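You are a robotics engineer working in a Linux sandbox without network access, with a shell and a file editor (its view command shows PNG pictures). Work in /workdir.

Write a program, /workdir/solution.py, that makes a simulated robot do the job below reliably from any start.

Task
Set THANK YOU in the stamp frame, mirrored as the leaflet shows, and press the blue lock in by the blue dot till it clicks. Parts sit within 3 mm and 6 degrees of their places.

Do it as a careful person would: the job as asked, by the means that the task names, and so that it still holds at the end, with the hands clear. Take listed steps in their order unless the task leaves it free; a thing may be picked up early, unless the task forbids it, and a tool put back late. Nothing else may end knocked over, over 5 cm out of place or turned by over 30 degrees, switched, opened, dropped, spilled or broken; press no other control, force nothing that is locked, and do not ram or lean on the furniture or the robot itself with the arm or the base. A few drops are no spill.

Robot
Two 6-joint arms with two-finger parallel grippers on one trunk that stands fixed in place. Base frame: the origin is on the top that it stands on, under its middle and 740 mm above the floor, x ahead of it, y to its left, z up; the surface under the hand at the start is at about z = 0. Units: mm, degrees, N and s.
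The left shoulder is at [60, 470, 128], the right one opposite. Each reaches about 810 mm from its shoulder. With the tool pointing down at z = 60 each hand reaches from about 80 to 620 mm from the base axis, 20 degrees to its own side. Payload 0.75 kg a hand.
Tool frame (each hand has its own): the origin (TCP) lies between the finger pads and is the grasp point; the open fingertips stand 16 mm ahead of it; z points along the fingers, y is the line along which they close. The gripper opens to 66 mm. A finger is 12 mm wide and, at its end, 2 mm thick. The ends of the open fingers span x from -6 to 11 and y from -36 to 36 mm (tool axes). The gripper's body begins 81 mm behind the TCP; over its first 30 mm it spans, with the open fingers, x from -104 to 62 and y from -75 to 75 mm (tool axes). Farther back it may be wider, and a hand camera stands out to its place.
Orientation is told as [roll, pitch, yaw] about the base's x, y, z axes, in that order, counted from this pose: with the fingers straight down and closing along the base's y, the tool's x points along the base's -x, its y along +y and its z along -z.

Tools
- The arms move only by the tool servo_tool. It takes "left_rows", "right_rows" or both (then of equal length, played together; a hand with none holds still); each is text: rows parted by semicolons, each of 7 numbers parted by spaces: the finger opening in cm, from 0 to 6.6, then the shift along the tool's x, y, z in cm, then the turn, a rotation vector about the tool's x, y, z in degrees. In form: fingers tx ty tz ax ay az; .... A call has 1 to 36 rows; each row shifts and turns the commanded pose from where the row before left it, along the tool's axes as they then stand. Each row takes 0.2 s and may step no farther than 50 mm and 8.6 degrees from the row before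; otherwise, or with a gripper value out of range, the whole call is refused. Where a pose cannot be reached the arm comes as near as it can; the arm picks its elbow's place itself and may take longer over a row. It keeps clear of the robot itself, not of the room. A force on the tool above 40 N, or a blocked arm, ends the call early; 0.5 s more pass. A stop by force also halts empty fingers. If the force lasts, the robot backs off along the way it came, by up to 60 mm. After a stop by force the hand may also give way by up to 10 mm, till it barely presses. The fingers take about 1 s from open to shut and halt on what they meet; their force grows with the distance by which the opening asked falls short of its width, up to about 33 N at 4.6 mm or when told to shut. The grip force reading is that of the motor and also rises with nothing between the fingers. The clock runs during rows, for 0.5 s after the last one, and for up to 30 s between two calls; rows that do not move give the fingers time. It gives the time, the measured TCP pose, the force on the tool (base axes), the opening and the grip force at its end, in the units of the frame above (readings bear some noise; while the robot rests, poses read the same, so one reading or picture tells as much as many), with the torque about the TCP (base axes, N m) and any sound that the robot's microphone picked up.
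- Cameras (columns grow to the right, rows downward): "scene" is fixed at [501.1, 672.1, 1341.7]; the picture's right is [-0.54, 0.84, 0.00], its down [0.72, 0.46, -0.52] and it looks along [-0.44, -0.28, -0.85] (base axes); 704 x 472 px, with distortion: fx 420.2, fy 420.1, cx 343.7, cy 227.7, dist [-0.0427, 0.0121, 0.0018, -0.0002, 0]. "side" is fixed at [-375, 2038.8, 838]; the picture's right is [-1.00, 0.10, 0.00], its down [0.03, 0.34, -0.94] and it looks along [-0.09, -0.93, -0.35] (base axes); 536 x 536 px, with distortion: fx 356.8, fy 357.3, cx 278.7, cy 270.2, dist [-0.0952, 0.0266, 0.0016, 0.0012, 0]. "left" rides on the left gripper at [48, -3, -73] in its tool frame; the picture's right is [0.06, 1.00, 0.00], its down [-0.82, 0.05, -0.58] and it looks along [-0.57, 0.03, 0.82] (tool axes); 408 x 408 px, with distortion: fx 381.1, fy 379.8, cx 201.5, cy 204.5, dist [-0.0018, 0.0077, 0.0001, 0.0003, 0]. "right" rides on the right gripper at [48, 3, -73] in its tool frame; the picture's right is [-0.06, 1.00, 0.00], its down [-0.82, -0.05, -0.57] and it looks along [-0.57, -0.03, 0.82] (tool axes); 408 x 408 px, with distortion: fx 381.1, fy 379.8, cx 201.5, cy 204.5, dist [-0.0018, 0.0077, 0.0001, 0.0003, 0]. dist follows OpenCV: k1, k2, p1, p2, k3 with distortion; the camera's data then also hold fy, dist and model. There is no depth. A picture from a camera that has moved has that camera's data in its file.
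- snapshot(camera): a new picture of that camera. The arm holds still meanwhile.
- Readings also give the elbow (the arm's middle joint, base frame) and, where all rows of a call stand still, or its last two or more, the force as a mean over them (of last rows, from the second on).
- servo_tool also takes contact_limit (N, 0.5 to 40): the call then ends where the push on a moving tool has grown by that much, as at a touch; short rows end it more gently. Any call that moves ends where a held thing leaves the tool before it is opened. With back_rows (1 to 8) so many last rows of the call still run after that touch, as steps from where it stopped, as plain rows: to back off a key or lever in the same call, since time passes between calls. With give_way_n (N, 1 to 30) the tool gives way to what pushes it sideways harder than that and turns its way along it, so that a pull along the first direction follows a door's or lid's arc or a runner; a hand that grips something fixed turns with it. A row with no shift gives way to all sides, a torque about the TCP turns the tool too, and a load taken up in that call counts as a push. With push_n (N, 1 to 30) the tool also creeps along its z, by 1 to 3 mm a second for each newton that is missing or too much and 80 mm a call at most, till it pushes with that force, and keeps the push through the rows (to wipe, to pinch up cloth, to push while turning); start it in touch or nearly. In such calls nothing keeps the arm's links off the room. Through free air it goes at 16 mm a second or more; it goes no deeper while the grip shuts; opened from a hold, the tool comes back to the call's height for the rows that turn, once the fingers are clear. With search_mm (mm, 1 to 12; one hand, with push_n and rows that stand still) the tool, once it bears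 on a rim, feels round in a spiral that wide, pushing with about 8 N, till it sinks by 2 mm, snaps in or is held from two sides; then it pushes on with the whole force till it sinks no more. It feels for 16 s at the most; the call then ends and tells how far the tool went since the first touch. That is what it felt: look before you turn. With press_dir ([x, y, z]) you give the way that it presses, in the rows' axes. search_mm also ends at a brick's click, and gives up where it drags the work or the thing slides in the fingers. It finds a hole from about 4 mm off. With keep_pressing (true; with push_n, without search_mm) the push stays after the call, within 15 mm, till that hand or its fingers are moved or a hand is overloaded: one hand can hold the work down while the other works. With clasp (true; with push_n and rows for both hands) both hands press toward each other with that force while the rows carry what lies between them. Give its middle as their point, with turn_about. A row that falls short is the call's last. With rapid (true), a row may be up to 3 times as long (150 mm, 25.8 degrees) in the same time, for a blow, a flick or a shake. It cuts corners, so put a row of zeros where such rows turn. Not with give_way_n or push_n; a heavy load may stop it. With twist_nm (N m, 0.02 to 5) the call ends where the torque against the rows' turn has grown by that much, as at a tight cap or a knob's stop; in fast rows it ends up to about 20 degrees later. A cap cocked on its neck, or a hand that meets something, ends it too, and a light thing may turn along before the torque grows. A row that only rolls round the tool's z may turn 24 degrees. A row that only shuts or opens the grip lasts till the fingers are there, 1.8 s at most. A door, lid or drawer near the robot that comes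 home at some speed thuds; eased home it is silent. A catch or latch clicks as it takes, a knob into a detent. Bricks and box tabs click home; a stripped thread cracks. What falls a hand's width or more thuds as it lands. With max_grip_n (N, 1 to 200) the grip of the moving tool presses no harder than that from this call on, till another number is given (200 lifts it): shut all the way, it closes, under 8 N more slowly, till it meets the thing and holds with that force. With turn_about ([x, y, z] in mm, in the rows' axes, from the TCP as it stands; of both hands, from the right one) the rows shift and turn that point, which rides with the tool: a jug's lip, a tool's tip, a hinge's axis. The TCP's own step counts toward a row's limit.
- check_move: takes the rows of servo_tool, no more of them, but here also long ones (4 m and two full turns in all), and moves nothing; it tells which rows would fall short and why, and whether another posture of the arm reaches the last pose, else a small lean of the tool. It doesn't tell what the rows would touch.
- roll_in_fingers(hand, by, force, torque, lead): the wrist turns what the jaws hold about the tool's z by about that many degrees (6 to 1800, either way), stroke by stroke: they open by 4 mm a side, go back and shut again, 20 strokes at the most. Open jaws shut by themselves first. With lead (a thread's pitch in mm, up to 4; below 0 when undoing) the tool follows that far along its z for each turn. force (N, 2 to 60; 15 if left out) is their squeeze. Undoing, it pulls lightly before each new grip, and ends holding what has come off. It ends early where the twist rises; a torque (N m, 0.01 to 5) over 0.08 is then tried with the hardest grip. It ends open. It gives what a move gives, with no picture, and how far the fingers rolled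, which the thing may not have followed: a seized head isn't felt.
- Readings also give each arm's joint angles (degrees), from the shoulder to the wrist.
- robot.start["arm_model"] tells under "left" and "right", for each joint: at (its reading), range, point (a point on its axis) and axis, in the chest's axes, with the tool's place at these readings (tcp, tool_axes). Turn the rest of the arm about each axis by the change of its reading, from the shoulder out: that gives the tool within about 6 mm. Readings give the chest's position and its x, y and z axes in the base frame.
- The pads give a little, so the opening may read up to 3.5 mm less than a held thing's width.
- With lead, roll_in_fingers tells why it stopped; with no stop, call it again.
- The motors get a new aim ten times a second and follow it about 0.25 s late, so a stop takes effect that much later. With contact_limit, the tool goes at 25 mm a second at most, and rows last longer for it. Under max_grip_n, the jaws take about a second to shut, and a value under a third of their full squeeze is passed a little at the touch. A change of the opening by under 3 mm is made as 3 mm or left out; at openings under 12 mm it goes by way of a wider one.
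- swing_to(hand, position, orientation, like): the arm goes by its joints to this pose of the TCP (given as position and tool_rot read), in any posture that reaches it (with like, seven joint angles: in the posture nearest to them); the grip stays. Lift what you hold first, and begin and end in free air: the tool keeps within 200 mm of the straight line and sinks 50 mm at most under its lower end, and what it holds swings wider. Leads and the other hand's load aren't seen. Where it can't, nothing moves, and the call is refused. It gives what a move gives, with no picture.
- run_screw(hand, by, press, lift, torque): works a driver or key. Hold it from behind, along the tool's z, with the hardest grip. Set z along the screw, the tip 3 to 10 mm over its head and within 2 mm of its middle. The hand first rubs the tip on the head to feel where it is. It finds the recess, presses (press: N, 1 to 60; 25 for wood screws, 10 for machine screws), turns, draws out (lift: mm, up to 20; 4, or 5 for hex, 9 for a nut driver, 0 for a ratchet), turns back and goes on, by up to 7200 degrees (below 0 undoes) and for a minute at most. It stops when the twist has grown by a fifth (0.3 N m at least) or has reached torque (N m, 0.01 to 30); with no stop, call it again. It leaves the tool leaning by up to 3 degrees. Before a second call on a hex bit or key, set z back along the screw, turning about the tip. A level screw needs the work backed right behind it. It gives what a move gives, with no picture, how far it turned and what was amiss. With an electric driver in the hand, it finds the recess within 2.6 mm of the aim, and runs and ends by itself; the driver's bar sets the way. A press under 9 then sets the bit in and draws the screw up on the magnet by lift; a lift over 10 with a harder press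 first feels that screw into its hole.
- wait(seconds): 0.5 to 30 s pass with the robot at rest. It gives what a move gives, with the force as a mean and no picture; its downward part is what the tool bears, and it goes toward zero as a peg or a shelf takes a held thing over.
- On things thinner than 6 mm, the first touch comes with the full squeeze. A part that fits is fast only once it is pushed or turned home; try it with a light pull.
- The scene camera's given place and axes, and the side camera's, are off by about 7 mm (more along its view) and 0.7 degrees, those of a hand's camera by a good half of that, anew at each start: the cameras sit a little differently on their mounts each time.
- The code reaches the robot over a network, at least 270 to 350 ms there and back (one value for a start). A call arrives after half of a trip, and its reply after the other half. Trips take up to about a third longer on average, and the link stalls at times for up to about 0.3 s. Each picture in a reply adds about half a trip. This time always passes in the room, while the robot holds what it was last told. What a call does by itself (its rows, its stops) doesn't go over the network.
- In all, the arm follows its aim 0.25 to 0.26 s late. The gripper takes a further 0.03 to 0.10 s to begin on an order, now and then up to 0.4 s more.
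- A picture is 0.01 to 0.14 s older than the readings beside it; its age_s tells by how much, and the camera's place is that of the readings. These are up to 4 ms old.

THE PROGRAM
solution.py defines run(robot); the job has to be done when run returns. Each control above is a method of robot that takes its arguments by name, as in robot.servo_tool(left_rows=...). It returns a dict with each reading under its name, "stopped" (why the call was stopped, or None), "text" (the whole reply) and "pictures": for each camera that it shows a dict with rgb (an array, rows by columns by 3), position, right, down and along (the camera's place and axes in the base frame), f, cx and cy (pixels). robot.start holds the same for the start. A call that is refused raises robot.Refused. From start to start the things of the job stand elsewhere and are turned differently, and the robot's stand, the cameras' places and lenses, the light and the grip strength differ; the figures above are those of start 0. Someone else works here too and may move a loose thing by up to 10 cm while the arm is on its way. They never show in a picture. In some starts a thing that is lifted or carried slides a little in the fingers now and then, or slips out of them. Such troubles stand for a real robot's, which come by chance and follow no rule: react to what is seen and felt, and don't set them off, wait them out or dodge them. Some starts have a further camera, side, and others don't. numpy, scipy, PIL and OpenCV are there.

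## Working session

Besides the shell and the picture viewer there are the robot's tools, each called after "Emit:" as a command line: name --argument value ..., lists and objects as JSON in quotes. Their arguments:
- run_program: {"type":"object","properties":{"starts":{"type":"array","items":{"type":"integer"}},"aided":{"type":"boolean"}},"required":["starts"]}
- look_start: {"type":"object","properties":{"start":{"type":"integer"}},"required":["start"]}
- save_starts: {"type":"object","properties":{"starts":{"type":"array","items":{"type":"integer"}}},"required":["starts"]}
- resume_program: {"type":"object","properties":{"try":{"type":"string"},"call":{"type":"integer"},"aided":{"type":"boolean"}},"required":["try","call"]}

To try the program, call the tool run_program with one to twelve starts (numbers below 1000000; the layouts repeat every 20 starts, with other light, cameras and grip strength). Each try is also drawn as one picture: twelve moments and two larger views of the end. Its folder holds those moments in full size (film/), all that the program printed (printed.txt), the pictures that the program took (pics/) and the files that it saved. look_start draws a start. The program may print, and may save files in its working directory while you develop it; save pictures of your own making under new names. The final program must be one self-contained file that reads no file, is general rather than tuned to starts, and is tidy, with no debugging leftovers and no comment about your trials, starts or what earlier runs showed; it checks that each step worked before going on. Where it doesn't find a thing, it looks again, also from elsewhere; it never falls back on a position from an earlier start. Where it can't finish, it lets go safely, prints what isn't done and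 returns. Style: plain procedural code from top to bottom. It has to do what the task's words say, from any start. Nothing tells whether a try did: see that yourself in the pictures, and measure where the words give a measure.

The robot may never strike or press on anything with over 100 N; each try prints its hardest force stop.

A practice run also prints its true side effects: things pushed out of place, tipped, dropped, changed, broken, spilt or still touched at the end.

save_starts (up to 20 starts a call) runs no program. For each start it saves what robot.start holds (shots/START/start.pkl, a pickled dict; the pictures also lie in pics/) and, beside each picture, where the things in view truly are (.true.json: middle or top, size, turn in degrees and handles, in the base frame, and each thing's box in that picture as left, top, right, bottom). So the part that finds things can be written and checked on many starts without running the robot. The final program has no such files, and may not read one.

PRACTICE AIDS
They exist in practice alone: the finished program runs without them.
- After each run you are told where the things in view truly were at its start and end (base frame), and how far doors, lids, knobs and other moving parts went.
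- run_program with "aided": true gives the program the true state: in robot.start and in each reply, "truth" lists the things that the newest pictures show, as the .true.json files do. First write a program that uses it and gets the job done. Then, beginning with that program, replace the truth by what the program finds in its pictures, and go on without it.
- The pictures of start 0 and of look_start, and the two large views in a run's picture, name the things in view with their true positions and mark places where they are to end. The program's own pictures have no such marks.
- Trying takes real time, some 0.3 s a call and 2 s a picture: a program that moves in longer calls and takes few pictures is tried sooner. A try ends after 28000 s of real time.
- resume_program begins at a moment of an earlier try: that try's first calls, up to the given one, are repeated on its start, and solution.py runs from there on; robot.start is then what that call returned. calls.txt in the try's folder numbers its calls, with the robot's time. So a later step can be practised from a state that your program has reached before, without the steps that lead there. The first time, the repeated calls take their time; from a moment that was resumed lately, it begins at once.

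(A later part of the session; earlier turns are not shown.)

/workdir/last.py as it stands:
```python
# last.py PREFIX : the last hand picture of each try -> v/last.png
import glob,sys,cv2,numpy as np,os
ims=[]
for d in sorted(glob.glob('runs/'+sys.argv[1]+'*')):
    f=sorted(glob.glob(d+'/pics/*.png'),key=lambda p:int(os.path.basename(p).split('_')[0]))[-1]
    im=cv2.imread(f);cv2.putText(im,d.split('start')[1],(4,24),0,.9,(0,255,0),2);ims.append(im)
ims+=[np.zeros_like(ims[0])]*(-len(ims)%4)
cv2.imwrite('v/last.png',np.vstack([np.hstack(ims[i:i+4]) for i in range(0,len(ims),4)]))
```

View /workdir/v/last.png

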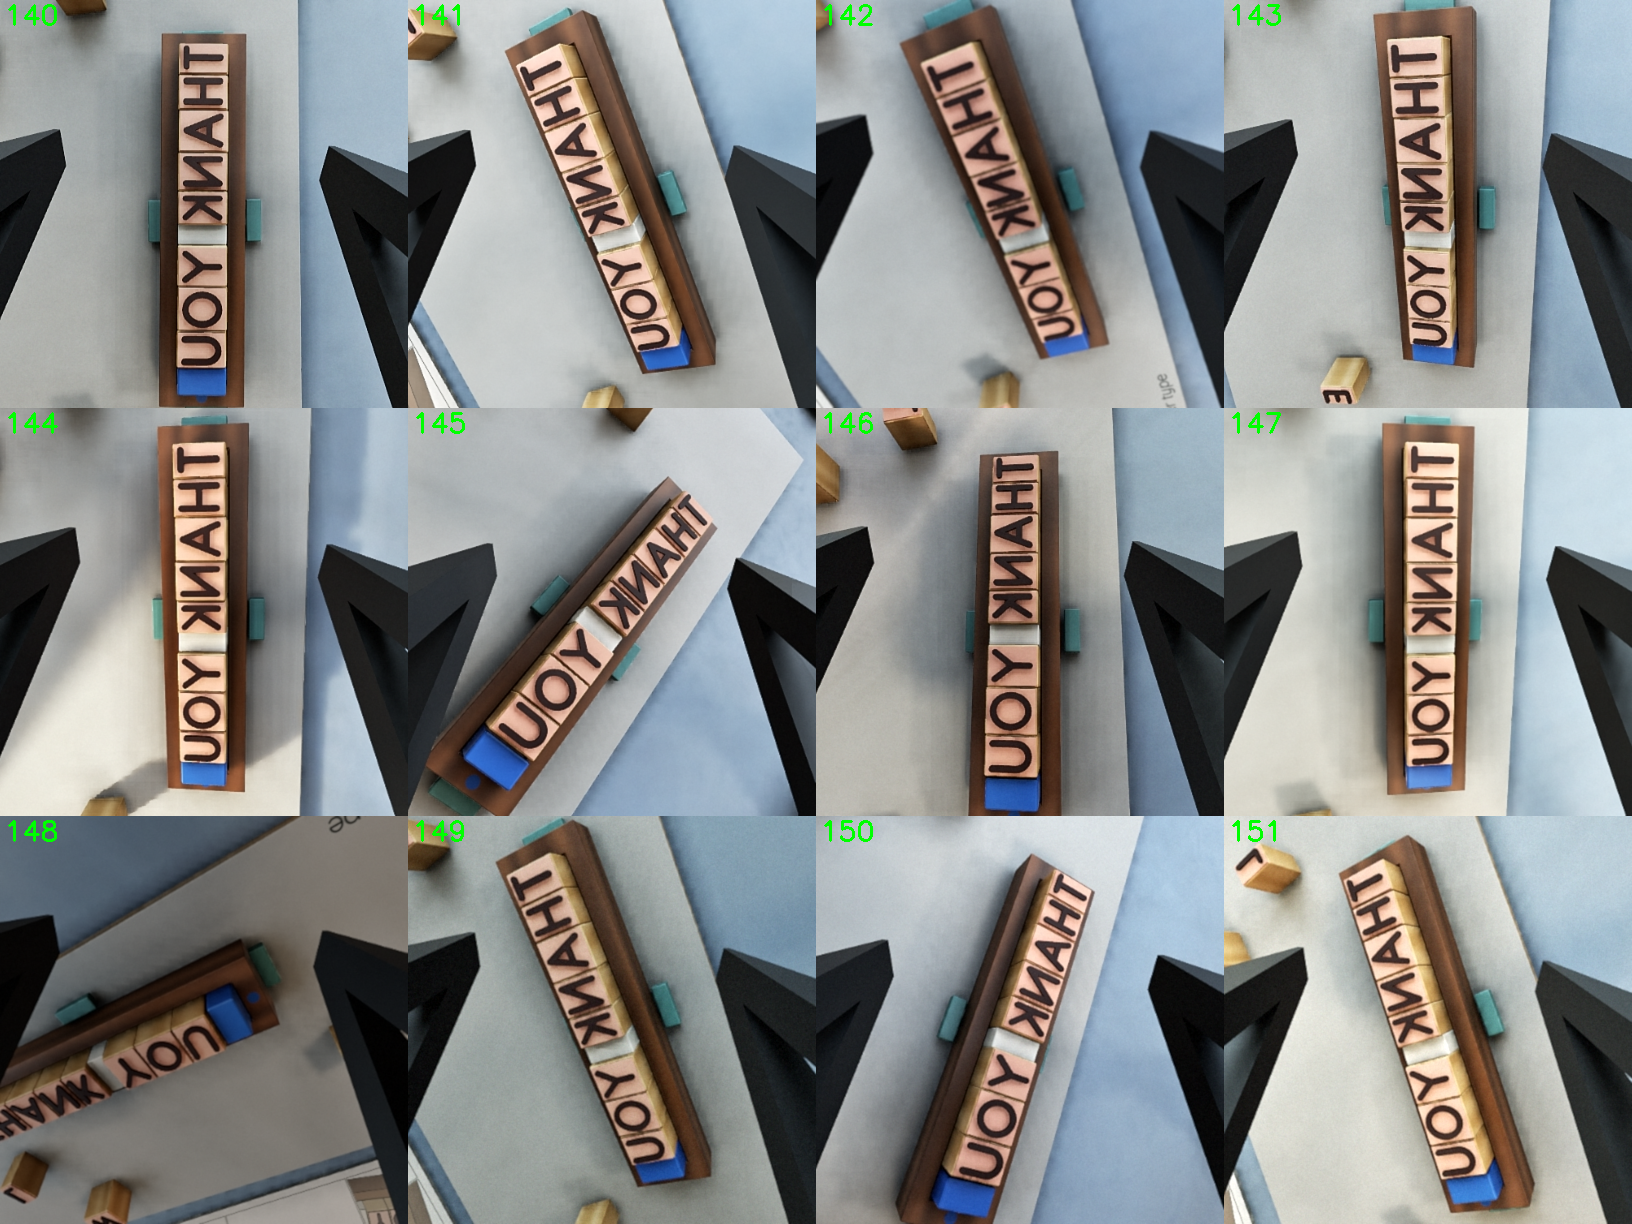

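Emit:
run_program --starts '[152,153,154,155,156,157,158,159,164,174,175,178]'

```text
start 152: the program ran to its end; ended at 855 s after 410 calls; force stops 0; side effects: none; picture: runs/023_start152/film.png
truly, at the start (base frame, mm): letter u block middle [374.0, 319.0, 17.0], turned 29.0 degrees; letter o block middle [436.0, -150.0, 29.0], turned -150.0 degrees; letter y block middle [366.0, -278.0, 12.0], turned -25.0 degrees; spacer block middle [422.0, 68.0, 26.0], turned 86.0 degrees; letter k block middle [219.0, -59.0, 29.0], turned 98.0 degrees; letter n block middle [285.0, 245.0, 29.0], turned -95.0 degrees; letter a block middle [369.0, -60.0, 29.0], turned -20.0 degrees; letter h block middle [485.0, 119.0, 29.0], turned 123.0 degrees; letter t block middle [371.0, 116.0, 29.0], turned 11.0 degrees; type lock middle [425.0, -42.0, 20.0], turned 170.0 degrees; letter e block middle [360.0, 180.0, 29.0], turned -82.0 degrees; stamp frame middle [280.0, 30.0, 25.0], turned -90.0 degrees; type board middle [355.0, 30.0, 10.0], turned -90.0 degrees; letter l block middle [360.0, -120.0, 29.0], turned -82.0 degrees; letter w block middle [435.0, -85.0, 29.0], turned -86.0 degrees; leaflet middle [637.0, 95.0, 133.0], turned -90.0 degrees
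truly, at the end (base frame, mm): letter u block middle [282.0, 101.0, 41.0], turned -90.0 degrees; letter o block middle [282.0, 78.0, 41.0], turned -90.0 degrees; letter y block middle [282.0, 54.0, 41.0], turned -90.0 degrees; spacer block middle [282.0, 36.0, 38.0], turned 90.0 degrees; letter k block middle [282.0, 21.0, 41.0], turned -90.0 degrees; letter n block middle [281.0, 0.0, 41.0], turned 90.0 degrees; letter a block middle [281.0, -23.0, 41.0], turned -90.0 degrees; letter h block middle [281.0, -45.0, 41.0], turned 90.0 degrees; letter t block middle [281.0, -64.0, 41.0], turned -90.0 degrees; type lock middle [282.0, 121.0, 39.0], turned 90.0 degrees; yellow tea towel middle [363.0, -392.0, 8.0], its own corners [[211.0, -347.0, 1.0], [213.0, -478.0, 1.0], [258.0, -437.0, 6.0], [424.0, -284.0, 1.0]], 35% lying open; letter e block middle [360.0, 180.0, 29.0], turned -82.0 degrees; orange t-shirt middle [131.0, 728.0, 32.0], its own corners (two of the hem, then the upper outer ends) [[136.0, 649.0, 1.0], [127.0, 721.0, 1.0], [229.0, 777.0, 1.0], [54.0, 673.0, 1.0]], the middle of its top edge [153.0, 812.0, 5.0], 20% lying open; letter l block middle [360.0, -120.0, 29.0], turned -82.0 degrees; letter w block middle [435.0, -85.0, 29.0], turned -86.0 degrees
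THANK YOU is set and the lock has clicked.

start 153: the program ran to its end; ended at 671 s after 326 calls; force stops 0; side effects: none; picture: runs/023_start153/film.png
truly, at the start (base frame, mm): letter u block middle [355.0, 245.0, 29.0], turned -86.0 degrees; letter o block middle [432.0, -208.0, 29.0], turned -95.0 degrees; letter y block middle [486.0, 49.0, 29.0], turned 89.0 degrees; spacer block middle [363.0, 38.0, 26.0], turned -166.0 degrees; letter k block middle [276.0, -217.0, 29.0], turned 130.0 degrees; letter n block middle [350.0, 129.0, 29.0], turned -168.0 degrees; letter a block middle [458.0, -132.0, 29.0], turned -5.0 degrees; letter h block middle [487.0, 129.0, 29.0], turned 106.0 degrees; letter t block middle [440.0, 130.0, 29.0], turned 166.0 degrees; type lock middle [392.0, 82.0, 20.0], turned -118.0 degrees; letter l block middle [360.0, -120.0, 29.0], turned -82.0 degrees; letter e block middle [360.0, 180.0, 29.0], turned -82.0 degrees; letter w block middle [435.0, -85.0, 29.0], turned -86.0 degrees; stamp frame middle [280.0, 30.0, 25.0], turned -90.0 degrees; type board middle [355.0, 30.0, 10.0], turned -90.0 degrees; leaflet middle [625.0, 30.0, 133.0], turned -90.0 degrees
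truly, at the end (base frame, mm): letter u block middle [279.0, 101.0, 41.0], turned -90.0 degrees; letter o block middle [279.0, 78.0, 41.0], turned -90.0 degrees; letter y block middle [279.0, 54.0, 41.0], turned -90.0 degrees; spacer block middle [279.0, 36.0, 38.0], turned 90.0 degrees; letter k block middle [279.0, 21.0, 41.0], turned -90.0 degrees; letter n block middle [279.0, 0.0, 41.0], turned 90.0 degrees; letter a block middle [279.0, -23.0, 41.0], turned -90.0 degrees; letter h block middle [279.0, -45.0, 41.0], turned 90.0 degrees; letter t block middle [279.0, -64.0, 41.0], turned -90.0 degrees; type lock middle [279.0, 121.0, 39.0], turned -90.0 degrees; yellow tea towel middle [363.0, -392.0, 8.0], its own corners [[211.0, -347.0, 1.0], [213.0, -478.0, 1.0], [258.0, -437.0, 6.0], [424.0, -284.0, 1.0]], 35% lying open; letter e block middle [360.0, 180.0, 29.0], turned -82.0 degrees; orange t-shirt middle [131.0, 728.0, 32.0], its own corners (two of the hem, then the upper outer ends) [[136.0, 649.0, 1.0], [127.0, 721.0, 1.0], [229.0, 777.0, 1.0], [54.0, 673.0, 1.0]], the middle of its top edge [153.0, 812.0, 5.0], 20% lying open; letter l block middle [360.0, -120.0, 29.0], turned -82.0 degrees; letter w block middle [435.0, -85.0, 29.0], turned -86.0 degrees
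THANK YOU is set and the lock has clicked.

start 154: the program ran to its end; ended at 804 s after 382 calls; force stops 0; side effects: none; picture: runs/023_start154/film.png
truly, at the start (base frame, mm): letter u block middle [446.0, 173.0, 29.0], turned 3.0 degrees; letter o block middle [443.0, 20.0, 29.0], turned 169.0 degrees; letter y block middle [351.0, -22.0, 29.0], turned 3.0 degrees; spacer block middle [451.0, -26.0, 26.0], turned -60.0 degrees; letter k block middle [184.0, -144.0, 10.0], turned -179.0 degrees; letter n block middle [331.0, 230.0, 29.0], turned -12.0 degrees; letter a block middle [367.0, -165.0, 29.0], turned -113.0 degrees; letter h block middle [470.0, -162.0, 29.0], turned 2.0 degrees; letter t block middle [405.0, 98.0, 29.0], turned -31.0 degrees; type lock middle [482.0, 121.0, 20.0], turned -26.0 degrees; letter e block middle [360.0, 180.0, 29.0], turned -82.0 degrees; letter l block middle [360.0, -120.0, 29.0], turned -82.0 degrees; stamp frame middle [280.0, 30.0, 25.0], turned -90.0 degrees; letter w block middle [435.0, -85.0, 29.0], turned -86.0 degrees; type board middle [355.0, 30.0, 10.0], turned -90.0 degrees; yellow tea towel middle [363.0, -392.0, 8.0], its own corners [[211.0, -347.0, 1.0], [213.0, -478.0, 1.0], [258.0, -437.0, 6.0], [424.0, -284.0, 1.0]], 35% lying open
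truly, at the end (base frame, mm): letter u block middle [282.0, 99.0, 41.0], turned -90.0 degrees; letter o block middle [282.0, 76.0, 41.0], turned 90.0 degrees; letter y block middle [282.0, 52.0, 41.0], turned -90.0 degrees; spacer block middle [282.0, 35.0, 38.0], turned -90.0 degrees; letter k block middle [282.0, 19.0, 41.0], turned -90.0 degrees; letter n block middle [282.0, -1.0, 41.0], turned 90.0 degrees; letter a block middle [282.0, -24.0, 41.0], turned -90.0 degrees; letter h block middle [282.0, -46.0, 41.0], turned -90.0 degrees; letter t block middle [282.0, -65.0, 41.0], turned -90.0 degrees; type lock middle [282.0, 119.0, 39.0], turned -90.0 degrees; yellow tea towel middle [363.0, -392.0, 8.0], its own corners [[211.0, -347.0, 1.0], [213.0, -478.0, 1.0], [258.0, -437.0, 6.0], [424.0, -284.0, 1.0]], 35% lying open; letter e block middle [360.0, 178.0, 29.0], turned -82.0 degrees; orange t-shirt middle [131.0, 728.0, 32.0], its own corners (two of the hem, then the upper outer ends) [[136.0, 649.0, 1.0], [127.0, 721.0, 1.0], [229.0, 777.0, 1.0], [54.0, 673.0, 1.0]], the middle of its top edge [153.0, 812.0, 5.0], 20% lying open; letter l block middle [361.0, -122.0, 29.0], turned -82.0 degrees; letter w block middle [436.0, -86.0, 29.0], turned -86.0 degrees
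THANK YOU is set and the lock has clicked.

start 155: the program ran to its end; ended at 969 s after 455 calls; force stops 0; side effects: none; picture: runs/023_start155/film.png
truly, at the start (base frame, mm): letter u block middle [472.0, 74.0, 29.0], turned 53.0 degrees; letter o block middle [512.0, -87.0, 17.0], turned 180.0 degrees; letter y block middle [370.0, -226.0, 29.0], turned 12.0 degrees; spacer block middle [513.0, -9.0, 19.0], turned 96.0 degrees; letter k block middle [218.0, -99.0, 29.0], turned 0.0 degrees; letter n block middle [299.0, 257.0, 29.0], turned -171.0 degrees; letter a block middle [465.0, 165.0, 29.0], turned -80.0 degrees; letter h block middle [430.0, 114.0, 29.0], turned 92.0 degrees; letter t block middle [385.0, 241.0, 29.0], turned -36.0 degrees; type lock middle [452.0, -21.0, 20.0], turned 168.0 degrees; letter l block middle [360.0, -120.0, 29.0], turned -82.0 degrees; letter w block middle [435.0, -85.0, 29.0], turned -86.0 degrees; stamp frame middle [280.0, 30.0, 25.0], turned -90.0 degrees; letter e block middle [360.0, 180.0, 29.0], turned -82.0 degrees; type board middle [355.0, 30.0, 10.0], turned -90.0 degrees; leaflet middle [625.0, 30.0, 133.0], turned -90.0 degrees
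truly, at the end (base frame, mm): letter u block middle [283.0, 101.0, 41.0], turned -91.0 degrees; letter o block middle [283.0, 78.0, 41.0], turned -91.0 degrees; letter y block middle [282.0, 54.0, 41.0], turned -91.0 degrees; spacer block middle [282.0, 37.0, 38.0], turned -91.0 degrees; letter k block middle [281.0, 21.0, 41.0], turned -91.0 degrees; letter n block middle [281.0, 1.0, 41.0], turned 89.0 degrees; letter a block middle [280.0, -22.0, 41.0], turned -91.0 degrees; letter h block middle [280.0, -44.0, 41.0], turned 89.0 degrees; letter t block middle [279.0, -63.0, 41.0], turned -91.0 degrees; type lock middle [283.0, 121.0, 39.0], turned -91.0 degrees; yellow tea towel middle [363.0, -392.0, 8.0], its own corners [[211.0, -347.0, 1.0], [213.0, -478.0, 1.0], [258.0, -437.0, 6.0], [424.0, -284.0, 1.0]], 35% lying open; letter e block middle [360.0, 180.0, 29.0], turned -82.0 degrees; orange t-shirt middle [131.0, 728.0, 32.0], its own corners (two of the hem, then the upper outer ends) [[136.0, 649.0, 1.0], [127.0, 721.0, 1.0], [229.0, 777.0, 1.0], [54.0, 673.0, 1.0]], the middle of its top edge [153.0, 812.0, 5.0], 20% lying open; letter l block middle [360.0, -120.0, 29.0], turned -82.0 degrees; letter w block middle [435.0, -85.0, 29.0], turned -86.0 degrees
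THANK YOU is set and the lock has clicked.

start 156: the program ran to its end; ended at 896 s after 400 calls; force stops 0; side effects: none; picture: runs/023_start156/film.png
truly, at the start (base frame, mm): letter u block middle [382.0, 232.0, 29.0], turned -10.0 degrees; letter o block middle [364.0, -210.0, 29.0], turned 80.0 degrees; letter y block middle [512.0, -70.0, 16.0], turned 180.0 degrees; spacer block middle [370.0, 46.0, 26.0], turned 36.0 degrees; letter k block middle [195.0, -214.0, 17.0], turned 72.0 degrees; letter n block middle [304.0, 232.0, 29.0], turned -75.0 degrees; letter a block middle [464.0, 166.0, 29.0], turned 125.0 degrees; letter h block middle [446.0, -8.0, 29.0], turned 161.0 degrees; letter t block middle [433.0, 106.0, 29.0], turned 2.0 degrees; type lock middle [475.0, 75.0, 20.0], turned 162.0 degrees; letter l block middle [360.0, -120.0, 29.0], turned -82.0 degrees; letter w block middle [435.0, -85.0, 29.0], turned -86.0 degrees; letter e block middle [360.0, 180.0, 29.0], turned -82.0 degrees; stamp frame middle [280.0, 30.0, 25.0], turned -90.0 degrees; type board middle [355.0, 30.0, 10.0], turned -90.0 degrees; leaflet middle [625.0, 30.0, 133.0], turned -90.0 degrees
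truly, at the end (base frame, mm): letter u block middle [281.0, 101.0, 41.0], turned -91.0 degrees; letter o block middle [281.0, 78.0, 41.0], turned 89.0 degrees; letter y block middle [280.0, 54.0, 41.0], turned -91.0 degrees; spacer block middle [280.0, 37.0, 38.0], turned -91.0 degrees; letter k block middle [280.0, 21.0, 41.0], turned -91.0 degrees; letter n block middle [279.0, 1.0, 41.0], turned -91.0 degrees; letter a block middle [279.0, -22.0, 41.0], turned -91.0 degrees; letter h block middle [279.0, -44.0, 41.0], turned 89.0 degrees; letter t block middle [278.0, -63.0, 41.0], turned -91.0 degrees; type lock middle [281.0, 121.0, 39.0], turned -90.0 degrees; yellow tea towel middle [363.0, -392.0, 8.0], its own corners [[211.0, -347.0, 1.0], [213.0, -478.0, 1.0], [258.0, -437.0, 6.0], [424.0, -284.0, 1.0]], 35% lying open; letter e block middle [360.0, 180.0, 29.0], turned -82.0 degrees; orange t-shirt middle [131.0, 728.0, 32.0], its own corners (two of the hem, then the upper outer ends) [[136.0, 649.0, 1.0], [127.0, 721.0, 1.0], [229.0, 777.0, 1.0], [54.0, 673.0, 1.0]], the middle of its top edge [153.0, 812.0, 5.0], 20% lying open; letter l block middle [360.0, -120.0, 29.0], turned -82.0 degrees; letter w block middle [435.0, -85.0, 29.0], turned -86.0 degrees
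THANK YOU is set and the lock has clicked.

start 157: the program ran to its end; ended at 965 s after 428 calls; force stops 0; side effects: none; picture: runs/023_start157/film.png
truly, at the start (base frame, mm): letter u block middle [474.0, 182.0, 29.0], turned 78.0 degrees; letter o block middle [383.0, -194.0, 29.0], turned -147.0 degrees; letter y block middle [517.0, 67.0, 12.0], turned 73.0 degrees; spacer block middle [426.0, 62.0, 26.0], turned -111.0 degrees; letter k block middle [273.0, -270.0, 10.0], turned -138.0 degrees; letter n block middle [290.0, 210.0, 29.0], turned -86.0 degrees; letter a block middle [481.0, -118.0, 29.0], turned -79.0 degrees; letter h block middle [452.0, -24.0, 29.0], turned 136.0 degrees; letter t block middle [455.0, 120.0, 29.0], turned -169.0 degrees; type lock middle [391.0, -4.0, 20.0], turned 174.0 degrees; letter l block middle [360.0, -120.0, 29.0], turned -82.0 degrees; letter w block middle [435.0, -85.0, 29.0], turned -86.0 degrees; letter e block middle [360.0, 180.0, 29.0], turned -82.0 degrees; stamp frame middle [280.0, 30.0, 25.0], turned -90.0 degrees; type board middle [355.0, 30.0, 10.0], turned -90.0 degrees; yellow tea towel middle [363.0, -392.0, 8.0], its own corners [[211.0, -347.0, 1.0], [213.0, -478.0, 1.0], [258.0, -437.0, 6.0], [424.0, -284.0, 1.0]], 35% lying open
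truly, at the end (base frame, mm): letter u block middle [282.0, 101.0, 41.0], turned -90.0 degrees; letter o block middle [282.0, 78.0, 41.0], turned -90.0 degrees; letter y block middle [281.0, 54.0, 41.0], turned -90.0 degrees; spacer block middle [282.0, 36.0, 38.0], turned -90.0 degrees; letter k block middle [281.0, 21.0, 41.0], turned -90.0 degrees; letter n block middle [282.0, 0.0, 41.0], turned 90.0 degrees; letter a block middle [281.0, -23.0, 41.0], turned -90.0 degrees; letter h block middle [281.0, -45.0, 41.0], turned 90.0 degrees; letter t block middle [281.0, -64.0, 41.0], turned -90.0 degrees; type lock middle [282.0, 121.0, 39.0], turned 90.0 degrees; yellow tea towel middle [363.0, -392.0, 8.0], its own corners [[211.0, -347.0, 1.0], [213.0, -478.0, 1.0], [258.0, -437.0, 6.0], [424.0, -284.0, 1.0]], 35% lying open; letter e block middle [360.0, 179.0, 29.0], turned -82.0 degrees; orange t-shirt middle [131.0, 728.0, 32.0], its own corners (two of the hem, then the upper outer ends) [[136.0, 649.0, 1.0], [127.0, 721.0, 1.0], [229.0, 777.0, 1.0], [54.0, 673.0, 1.0]], the middle of its top edge [153.0, 812.0, 5.0], 20% lying open; letter l block middle [360.0, -121.0, 29.0], turned -82.0 degrees; letter w block middle [435.0, -86.0, 29.0], turned -86.0 degrees
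THANK YOU is set and the lock has clicked.

start 158: the program ran to its end; ended at 839 s after 384 calls; force stops 0; side effects: none; picture: runs/023_start158/film.png
truly, at the start (base frame, mm): letter u block middle [415.0, 10.0, 29.0], turned 2.0 degrees; letter o block middle [437.0, -156.0, 29.0], turned 78.0 degrees; letter y block middle [436.0, 70.0, 29.0], turned -101.0 degrees; spacer block middle [455.0, 124.0, 26.0], turned -15.0 degrees; letter k block middle [247.0, -130.0, 29.0], turned -145.0 degrees; letter n block middle [178.0, 59.0, 11.0], turned -176.0 degrees; letter a block middle [401.0, 120.0, 29.0], turned 119.0 degrees; letter h block middle [470.0, 196.0, 29.0], turned -129.0 degrees; letter t block middle [366.0, 298.0, 29.0], turned 126.0 degrees; type lock middle [466.0, 10.0, 20.0], turned -91.0 degrees; letter l block middle [360.0, -120.0, 29.0], turned -82.0 degrees; letter w block middle [435.0, -85.0, 29.0], turned -86.0 degrees; stamp frame middle [280.0, 30.0, 25.0], turned -90.0 degrees; type board middle [355.0, 30.0, 10.0], turned -90.0 degrees; letter e block middle [360.0, 180.0, 29.0], turned -82.0 degrees; leaflet middle [623.0, 25.0, 133.0], turned -86.0 degrees
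truly, at the end (base frame, mm): letter u block middle [282.0, 101.0, 41.0], turned -91.0 degrees; letter o block middle [281.0, 78.0, 41.0], turned -91.0 degrees; letter y block middle [281.0, 54.0, 41.0], turned -91.0 degrees; spacer block middle [281.0, 37.0, 38.0], turned -91.0 degrees; letter k block middle [280.0, 21.0, 41.0], turned -91.0 degrees; letter n block middle [280.0, 1.0, 41.0], turned 89.0 degrees; letter a block middle [280.0, -22.0, 41.0], turned -91.0 degrees; letter h block middle [280.0, -44.0, 41.0], turned -91.0 degrees; letter t block middle [279.0, -63.0, 41.0], turned -91.0 degrees; type lock middle [282.0, 121.0, 39.0], turned 90.0 degrees; yellow tea towel middle [363.0, -392.0, 8.0], its own corners [[211.0, -347.0, 1.0], [213.0, -478.0, 1.0], [258.0, -437.0, 6.0], [424.0, -284.0, 1.0]], 35% lying open; letter e block middle [360.0, 180.0, 29.0], turned -82.0 degrees; orange t-shirt middle [131.0, 728.0, 32.0], its own corners (two of the hem, then the upper outer ends) [[136.0, 649.0, 1.0], [127.0, 721.0, 1.0], [229.0, 777.0, 1.0], [54.0, 673.0, 1.0]], the middle of its top edge [153.0, 812.0, 5.0], 20% lying open; letter l block middle [360.0, -120.0, 29.0], turned -82.0 degrees; letter w block middle [435.0, -85.0, 29.0], turned -86.0 degrees
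THANK YOU is set and the lock has clicked.

start 159: the program ran to its end; ended at 880 s after 403 calls; force stops 0; side effects: none; picture: runs/023_start159/film.png
truly, at the start (base frame, mm): letter u block middle [383.0, 88.0, 29.0], turned -94.0 degrees; letter o block middle [438.0, -164.0, 29.0], turned 28.0 degrees; letter y block middle [449.0, 180.0, 29.0], turned 132.0 degrees; spacer block middle [396.0, -256.0, 14.0], turned -144.0 degrees; letter k block middle [228.0, -134.0, 29.0], turned 174.0 degrees; letter n block middle [319.0, 256.0, 29.0], turned 149.0 degrees; letter a block middle [352.0, 318.0, 17.0], turned -154.0 degrees; letter h block middle [517.0, -81.0, 17.0], turned 0.0 degrees; letter t block middle [513.0, 141.0, 13.0], turned 180.0 degrees; type lock middle [458.0, 38.0, 20.0], turned -137.0 degrees; stamp frame middle [280.0, 30.0, 25.0], turned -90.0 degrees; type board middle [355.0, 30.0, 10.0], turned -90.0 degrees; letter l block middle [360.0, -120.0, 29.0], turned -82.0 degrees; letter w block middle [435.0, -85.0, 29.0], turned -86.0 degrees; letter e block middle [360.0, 180.0, 29.0], turned -82.0 degrees; leaflet middle [625.0, 30.0, 133.0], turned -90.0 degrees
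truly, at the end (base frame, mm): letter u block middle [281.0, 101.0, 41.0], turned -90.0 degrees; letter o block middle [281.0, 78.0, 41.0], turned 90.0 degrees; letter y block middle [281.0, 54.0, 41.0], turned -90.0 degrees; spacer block middle [281.0, 36.0, 38.0], turned 90.0 degrees; letter k block middle [281.0, 21.0, 41.0], turned -90.0 degrees; letter n block middle [281.0, 0.0, 41.0], turned -90.0 degrees; letter a block middle [281.0, -23.0, 41.0], turned -90.0 degrees; letter h block middle [281.0, -45.0, 41.0], turned -90.0 degrees; letter t block middle [281.0, -64.0, 41.0], turned -90.0 degrees; type lock middle [281.0, 121.0, 39.0], turned -90.0 degrees; yellow tea towel middle [363.0, -392.0, 8.0], its own corners [[211.0, -347.0, 1.0], [213.0, -478.0, 1.0], [258.0, -437.0, 6.0], [424.0, -284.0, 1.0]], 35% lying open; letter e block middle [360.0, 180.0, 29.0], turned -82.0 degrees; orange t-shirt middle [131.0, 728.0, 32.0], its own corners (two of the hem, then the upper outer ends) [[136.0, 649.0, 1.0], [127.0, 721.0, 1.0], [229.0, 777.0, 1.0], [54.0, 673.0, 1.0]], the middle of its top edge [153.0, 812.0, 5.0], 20% lying open; letter l block middle [360.0, -120.0, 29.0], turned -82.0 degrees; letter w block middle [435.0, -85.0, 29.0], turned -86.0 degrees
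THANK YOU is set and the lock has clicked.

start 164: the program ran to its end; ended at 1019 s after 451 calls; force stops 0; side effects: none; picture: runs/023_start164/film.png
truly, at the start (base frame, mm): letter u block middle [419.0, -14.0, 29.0], turned -40.0 degrees; letter o block middle [429.0, -293.0, 16.0], turned 16.0 degrees; letter y block middle [461.0, -136.0, 29.0], turned 118.0 degrees; spacer block middle [374.0, -237.0, 26.0], turned -87.0 degrees; letter k block middle [195.0, -142.0, 17.0], turned 15.0 degrees; letter n block middle [169.0, 36.0, 14.0], turned -131.0 degrees; letter a block middle [406.0, 148.0, 29.0], turned 140.0 degrees; letter h block middle [482.0, 6.0, 29.0], turned -39.0 degrees; letter t block middle [351.0, -27.0, 29.0], turned 28.0 degrees; type lock middle [414.0, 49.0, 20.0], turned -96.0 degrees; letter l block middle [360.0, -120.0, 29.0], turned -82.0 degrees; letter e block middle [360.0, 180.0, 29.0], turned -82.0 degrees; letter w block middle [435.0, -85.0, 29.0], turned -86.0 degrees; stamp frame middle [280.0, 30.0, 25.0], turned -90.0 degrees; type board middle [355.0, 30.0, 10.0], turned -90.0 degrees; yellow tea towel middle [363.0, -392.0, 8.0], its own corners [[211.0, -347.0, 1.0], [213.0, -478.0, 1.0], [258.0, -437.0, 6.0], [424.0, -284.0, 1.0]], 35% lying open
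truly, at the end (base frame, mm): letter u block middle [280.0, 100.0, 41.0], turned -90.0 degrees; letter o block middle [280.0, 77.0, 41.0], turned 90.0 degrees; letter y block middle [280.0, 53.0, 41.0], turned -90.0 degrees; spacer block middle [280.0, 36.0, 38.0], turned 90.0 degrees; letter k block middle [280.0, 20.0, 41.0], turned -90.0 degrees; letter n block middle [280.0, 0.0, 41.0], turned -90.0 degrees; letter a block middle [280.0, -23.0, 41.0], turned -90.0 degrees; letter h block middle [280.0, -45.0, 41.0], turned -90.0 degrees; letter t block middle [280.0, -64.0, 41.0], turned -90.0 degrees; type lock middle [280.0, 120.0, 39.0], turned 89.0 degrees; yellow tea towel middle [363.0, -392.0, 8.0], its own corners [[211.0, -347.0, 1.0], [213.0, -478.0, 1.0], [258.0, -437.0, 6.0], [424.0, -284.0, 1.0]], 35% lying open; letter e block middle [360.0, 179.0, 29.0], turned -82.0 degrees; orange t-shirt middle [131.0, 728.0, 32.0], its own corners (two of the hem, then the upper outer ends) [[136.0, 649.0, 1.0], [127.0, 721.0, 1.0], [229.0, 777.0, 1.0], [54.0, 673.0, 1.0]], the middle of its top edge [153.0, 812.0, 5.0], 20% lying open; letter l block middle [360.0, -121.0, 29.0], turned -82.0 degrees; letter w block middle [435.0, -86.0, 29.0], turned -86.0 degrees
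THANK YOU is set and the lock has clicked.

start 174: the program ran to its end; ended at 875 s after 403 calls; force stops 0; side effects: none; picture: runs/023_start174/film.png
truly, at the start (base frame, mm): letter u block middle [446.0, 173.0, 29.0], turned 3.0 degrees; letter o block middle [443.0, 20.0, 29.0], turned 169.0 degrees; letter y block middle [351.0, -22.0, 29.0], turned 3.0 degrees; spacer block middle [451.0, -26.0, 26.0], turned -60.0 degrees; letter k block middle [184.0, -144.0, 10.0], turned -179.0 degrees; letter n block middle [331.0, 230.0, 29.0], turned -12.0 degrees; letter a block middle [367.0, -165.0, 29.0], turned -113.0 degrees; letter h block middle [470.0, -162.0, 29.0], turned 2.0 degrees; letter t block middle [405.0, 98.0, 29.0], turned -31.0 degrees; type lock middle [482.0, 121.0, 20.0], turned -26.0 degrees; letter e block middle [360.0, 180.0, 29.0], turned -82.0 degrees; letter l block middle [360.0, -120.0, 29.0], turned -82.0 degrees; letter w block middle [435.0, -85.0, 29.0], turned -86.0 degrees; stamp frame middle [280.0, 30.0, 25.0], turned -90.0 degrees; type board middle [355.0, 30.0, 10.0], turned -90.0 degrees; yellow tea towel middle [363.0, -392.0, 8.0], its own corners [[211.0, -347.0, 1.0], [213.0, -478.0, 1.0], [258.0, -437.0, 6.0], [424.0, -284.0, 1.0]], 35% lying open
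truly, at the end (base frame, mm): letter u block middle [283.0, 100.0, 41.0], turned -91.0 degrees; letter o block middle [283.0, 77.0, 41.0], turned 89.0 degrees; letter y block middle [282.0, 53.0, 41.0], turned -91.0 degrees; spacer block middle [282.0, 36.0, 38.0], turned -91.0 degrees; letter k block middle [281.0, 20.0, 41.0], turned -91.0 degrees; letter n block middle [281.0, 0.0, 41.0], turned -91.0 degrees; letter a block middle [280.0, -23.0, 41.0], turned -92.0 degrees; letter h block middle [279.0, -45.0, 41.0], turned 88.0 degrees; letter t block middle [279.0, -64.0, 41.0], turned -92.0 degrees; type lock middle [284.0, 120.0, 39.0], turned -92.0 degrees; yellow tea towel middle [363.0, -392.0, 8.0], its own corners [[211.0, -347.0, 1.0], [213.0, -478.0, 1.0], [258.0, -437.0, 6.0], [424.0, -284.0, 1.0]], 35% lying open; letter e block middle [360.0, 179.0, 29.0], turned -82.0 degrees; orange t-shirt middle [131.0, 728.0, 32.0], its own corners (two of the hem, then the upper outer ends) [[136.0, 649.0, 1.0], [127.0, 721.0, 1.0], [229.0, 777.0, 1.0], [54.0, 673.0, 1.0]], the middle of its top edge [153.0, 812.0, 5.0], 20% lying open; letter l block middle [360.0, -121.0, 29.0], turned -82.0 degrees; letter w block middle [435.0, -86.0, 29.0], turned -86.0 degrees
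THANK YOU is set and the lock has clicked.

start 175: the program ran to its end; ended at 819 s after 386 calls; force stops 0; side effects: none; picture: runs/023_start175/film.png
truly, at the start (base frame, mm): letter u block middle [472.0, 74.0, 29.0], turned 53.0 degrees; letter o block middle [512.0, -87.0, 17.0], turned 180.0 degrees; letter y block middle [370.0, -226.0, 29.0], turned 12.0 degrees; spacer block middle [513.0, -9.0, 19.0], turned 96.0 degrees; letter k block middle [218.0, -99.0, 29.0], turned 0.0 degrees; letter n block middle [299.0, 257.0, 29.0], turned -171.0 degrees; letter a block middle [465.0, 165.0, 29.0], turned -80.0 degrees; letter h block middle [430.0, 114.0, 29.0], turned 92.0 degrees; letter t block middle [385.0, 241.0, 29.0], turned -36.0 degrees; type lock middle [452.0, -21.0, 20.0], turned 168.0 degrees; letter l block middle [360.0, -120.0, 29.0], turned -82.0 degrees; letter w block middle [435.0, -85.0, 29.0], turned -86.0 degrees; stamp frame middle [280.0, 30.0, 25.0], turned -90.0 degrees; type board middle [355.0, 30.0, 10.0], turned -90.0 degrees; letter e block middle [360.0, 180.0, 29.0], turned -82.0 degrees; leaflet middle [625.0, 30.0, 133.0], turned -90.0 degrees
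truly, at the end (base frame, mm): letter u block middle [279.0, 101.0, 41.0], turned -90.0 degrees; letter o block middle [279.0, 78.0, 41.0], turned 90.0 degrees; letter y block middle [279.0, 54.0, 41.0], turned -90.0 degrees; spacer block middle [279.0, 36.0, 38.0], turned 90.0 degrees; letter k block middle [279.0, 21.0, 41.0], turned -90.0 degrees; letter n block middle [279.0, 0.0, 41.0], turned 90.0 degrees; letter a block middle [278.0, -23.0, 41.0], turned -90.0 degrees; letter h block middle [278.0, -45.0, 41.0], turned 90.0 degrees; letter t block middle [278.0, -64.0, 41.0], turned -90.0 degrees; type lock middle [279.0, 121.0, 39.0], turned -91.0 degrees; yellow tea towel middle [363.0, -392.0, 8.0], its own corners [[211.0, -347.0, 1.0], [213.0, -478.0, 1.0], [258.0, -437.0, 6.0], [424.0, -284.0, 1.0]], 35% lying open; letter e block middle [360.0, 180.0, 29.0], turned -82.0 degrees; orange t-shirt middle [131.0, 728.0, 32.0], its own corners (two of the hem, then the upper outer ends) [[136.0, 649.0, 1.0], [127.0, 721.0, 1.0], [229.0, 777.0, 1.0], [54.0, 673.0, 1.0]], the middle of its top edge [153.0, 812.0, 5.0], 20% lying open; letter l block middle [360.0, -120.0, 29.0], turned -82.0 degrees; letter w block middle [435.0, -85.0, 29.0], turned -86.0 degrees
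THANK YOU is set and the lock has clicked.

start 178: the program ran to its end; ended at 890 s after 400 calls; force stops 0; side effects: none; picture: runs/023_start178/film.png
truly, at the start (base frame, mm): letter u block middle [415.0, 10.0, 29.0], turned 2.0 degrees; letter o block middle [437.0, -156.0, 29.0], turned 78.0 degrees; letter y block middle [436.0, 70.0, 29.0], turned -101.0 degrees; spacer block middle [455.0, 124.0, 26.0], turned -15.0 degrees; letter k block middle [247.0, -130.0, 29.0], turned -145.0 degrees; letter n block middle [178.0, 59.0, 11.0], turned -176.0 degrees; letter a block middle [401.0, 120.0, 29.0], turned 119.0 degrees; letter h block middle [470.0, 196.0, 29.0], turned -129.0 degrees; letter t block middle [366.0, 298.0, 29.0], turned 126.0 degrees; type lock middle [466.0, 10.0, 20.0], turned -91.0 degrees; letter e block middle [360.0, 180.0, 29.0], turned -82.0 degrees; letter l block middle [360.0, -120.0, 29.0], turned -82.0 degrees; letter w block middle [435.0, -85.0, 29.0], turned -86.0 degrees; stamp frame middle [280.0, 30.0, 25.0], turned -90.0 degrees; type board middle [355.0, 30.0, 10.0], turned -90.0 degrees; leaflet middle [623.0, 25.0, 133.0], turned -86.0 degrees
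truly, at the end (base frame, mm): letter u block middle [281.0, 101.0, 41.0], turned -90.0 degrees; letter o block middle [281.0, 78.0, 41.0], turned -90.0 degrees; letter y block middle [281.0, 54.0, 41.0], turned -90.0 degrees; spacer block middle [281.0, 36.0, 38.0], turned 90.0 degrees; letter k block middle [281.0, 21.0, 41.0], turned -90.0 degrees; letter n block middle [280.0, 0.0, 41.0], turned -90.0 degrees; letter a block middle [280.0, -23.0, 41.0], turned -90.0 degrees; letter h block middle [280.0, -45.0, 41.0], turned -90.0 degrees; letter t block middle [280.0, -64.0, 41.0], turned -90.0 degrees; type lock middle [281.0, 121.0, 39.0], turned -90.0 degrees; yellow tea towel middle [363.0, -392.0, 8.0], its own corners [[211.0, -347.0, 1.0], [213.0, -478.0, 1.0], [258.0, -437.0, 6.0], [424.0, -284.0, 1.0]], 35% lying open; letter e block middle [360.0, 180.0, 29.0], turned -82.0 degrees; orange t-shirt middle [131.0, 728.0, 32.0], its own corners (two of the hem, then the upper outer ends) [[136.0, 649.0, 1.0], [127.0, 721.0, 1.0], [229.0, 777.0, 1.0], [54.0, 673.0, 1.0]], the middle of its top edge [153.0, 812.0, 5.0], 20% lying open; letter l block middle [360.0, -120.0, 29.0], turned -82.0 degrees; letter w block middle [435.0, -85.0, 29.0], turned -86.0 degrees
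THANK YOU is set and the lock has clicked.
```

```bash
cd /workdir; python last.py 023_; cmp solution.py runs/023_start178/solution.py && echo same-as-run; grep -n "#" solution.py | grep -v -- "-----" ; grep -n -i "start [0-9]\|trial\|run 0\|debug\|todo" solution.py; head -5 runs/023_start164/calls.txt; ls runs/023_start164/pics | wc -l; cat runs/023_start164/printed.txt
```

```text
same-as-run
25:# The parts, in the order in which they are set, starting away from the blue dot.
32:# The strokes of the mirrored letters, in a square from -1 to 1.
53:FRAME_SEAT = 75  # From the middle of the frame to that of the board, across the channel.
61:# The arms.
70:# Cross-sections of a finger: the tool's z, its span in x, and its span in y beyond half the opening.
72:# The gripper's rail, motor, camera and wrist, as opposite corners in the tool's axes.
826:            trial = SimpleNamespace(hand=arm.hand, calibration=values[16 * index:16 * index + 16])
827:            tools = true_pose(trial, np.array([sightings[k].joints for k in mine]))
830:            predicted[mine] = cameras @ invert(tools @ camera_mount(trial)) @ landmarks
1 1.9 s swing_to
2 3.0 s swing_to
3 6.0 s servo_tool
4 6.4 s snapshot
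5 11.9 s servo_tool
320
THANK YOU is set and the lock has clicked.
```

View /workdir/v/last.png

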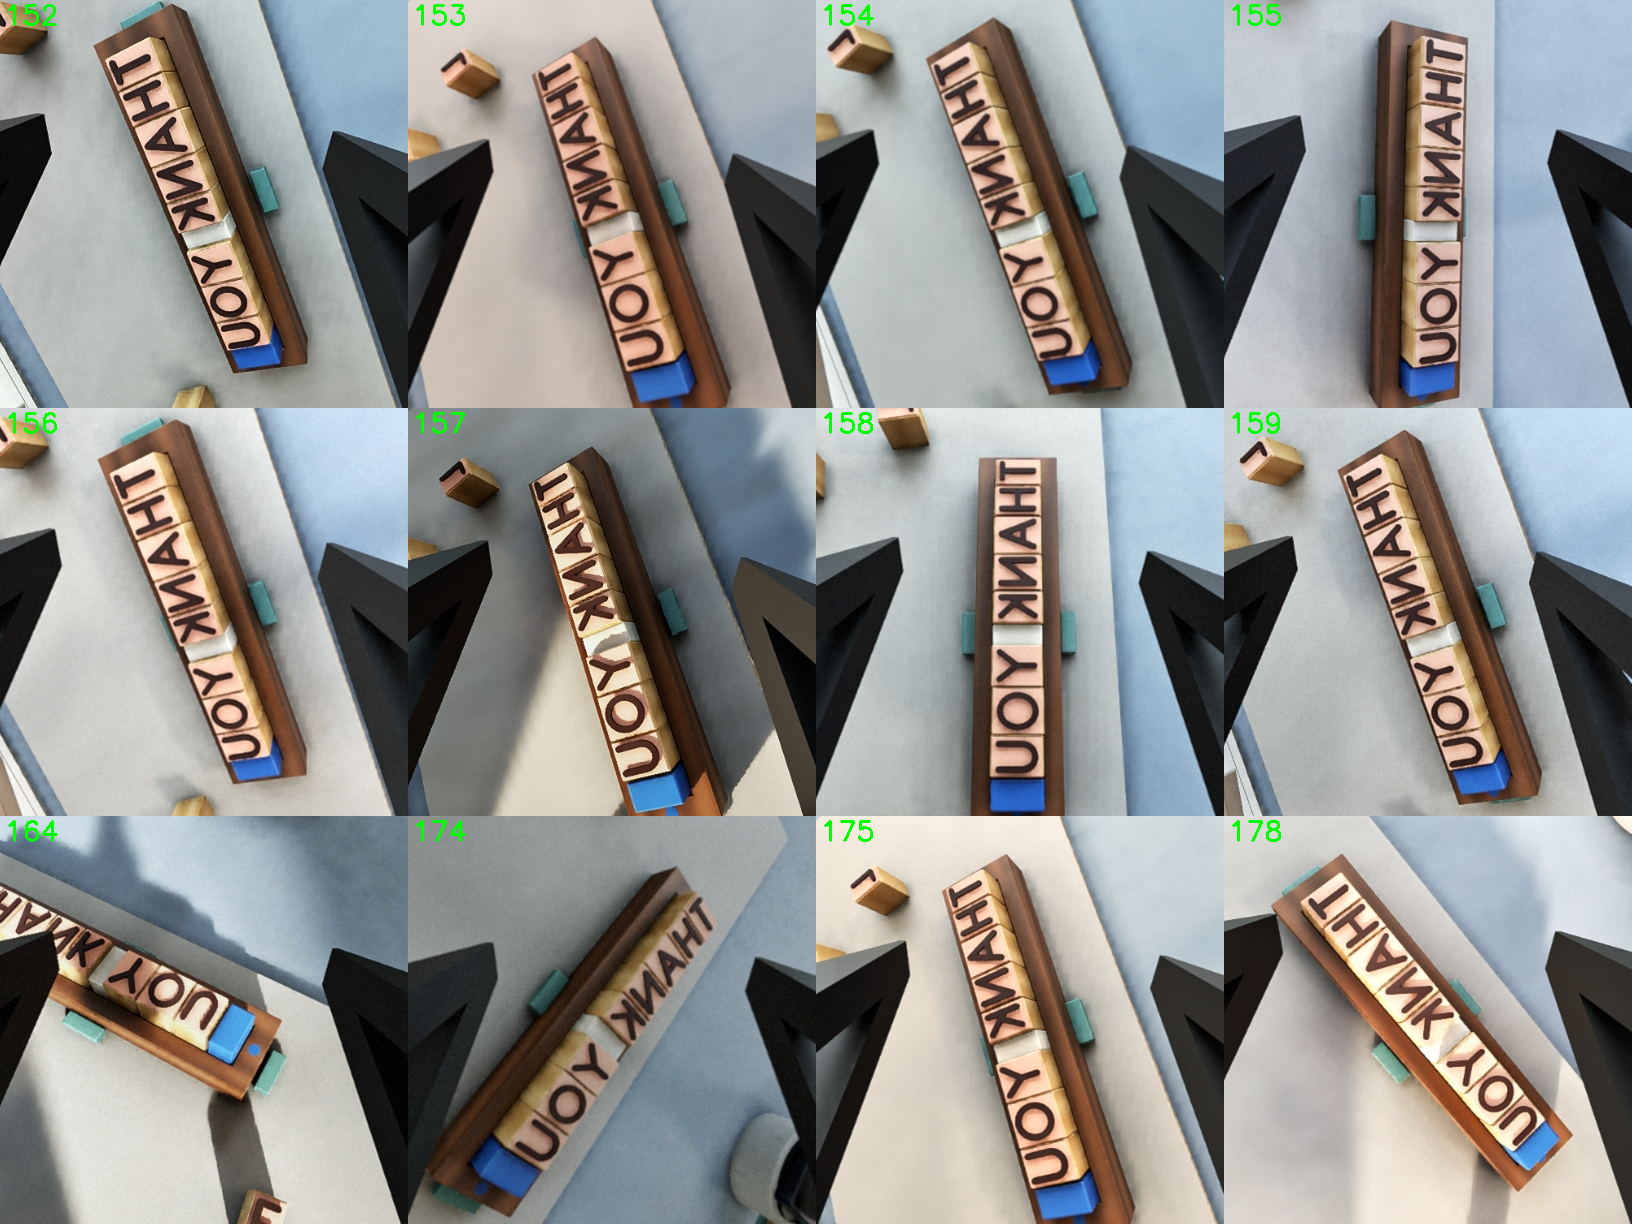

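```bash
cd /workdir && cat > shut.py <<'E'
# shut.py prefixes : pictures in which the fingers are shut on nothing
import glob,sys,cv2,numpy as np,os
out=[]
for pre in sys.argv[1:]:
    rows=[]
    for d in sorted(glob.glob('runs/'+pre+'*')):
        for f in glob.glob(d+'/pics/*.png'):
            if 'left' not in f and 'right' not in f: continue
            im=cv2.imread(f);g=im.max(2).astype(float)
            # shut fingers: dark on both sides of the middle, just under the tips, and the wide-open places bright
            a=np.r_[g[150:200,180:196].ravel(),g[150:200,208:224].ravel()]
            rows.append((np.percentile(a,75)/np.percentile(g[:110],60),f))
    rows.sort();print(pre,len(rows),[(round(v,2),f.split('start')[1].replace('/pics/',':')[:-4]) for v,f in rows[:14]])
    for v,f in rows[:12]:
        im=cv2.resize(cv2.imread(f),(272,272));cv2.putText(im,f.split('start')[1].replace('/pics/',':')[:7],(4,20),0,.6,(0,255,0),2);out.append(im)
cv2.imwrite('v/shut.png',np.vstack([np.hstack(out[i:i+6]) for i in range(0,len(out),6)]))
E
python shut.py 022_ 023_
```

```text
022_ 1514 [(np.float64(0.18), '144:146_left'), (np.float64(0.18), '149:147_right'), (np.float64(0.18), '142:111_left'), (np.float64(0.19), '146:134_left'), (np.float64(0.2), '149:178_left'), (np.float64(0.2), '144:144_left'), (np.float64(0.21), '145:184_left'), (np.float64(0.23), '144:148_left'), (np.float64(0.23), '146:175_left'), (np.float64(0.23), '148:276_left'), (np.float64(0.23), '140:142_left'), (np.float64(0.23), '140:182_left'), (np.float64(0.24), '143:168_left'), (np.float64(0.24), '143:280_left')]
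023_ 1633 [(np.float64(0.1), '153:159_right'), (np.float64(0.2), '159:244_left'), (np.float64(0.21), '158:324_left'), (np.float64(0.22), '157:344_right'), (np.float64(0.22), '156:156_left'), (np.float64(0.22), '152:184_left'), (np.float64(0.22), '158:138_left'), (np.float64(0.24), '159:283_left'), (np.float64(0.25), '159:365_right'), (np.float64(0.27), '164:125_left'), (np.float64(0.27), '154:175_left'), (np.float64(0.27), '157:269_left'), (np.float64(0.27), '178:130_left'), (np.float64(0.28), '157:038_right')]
```

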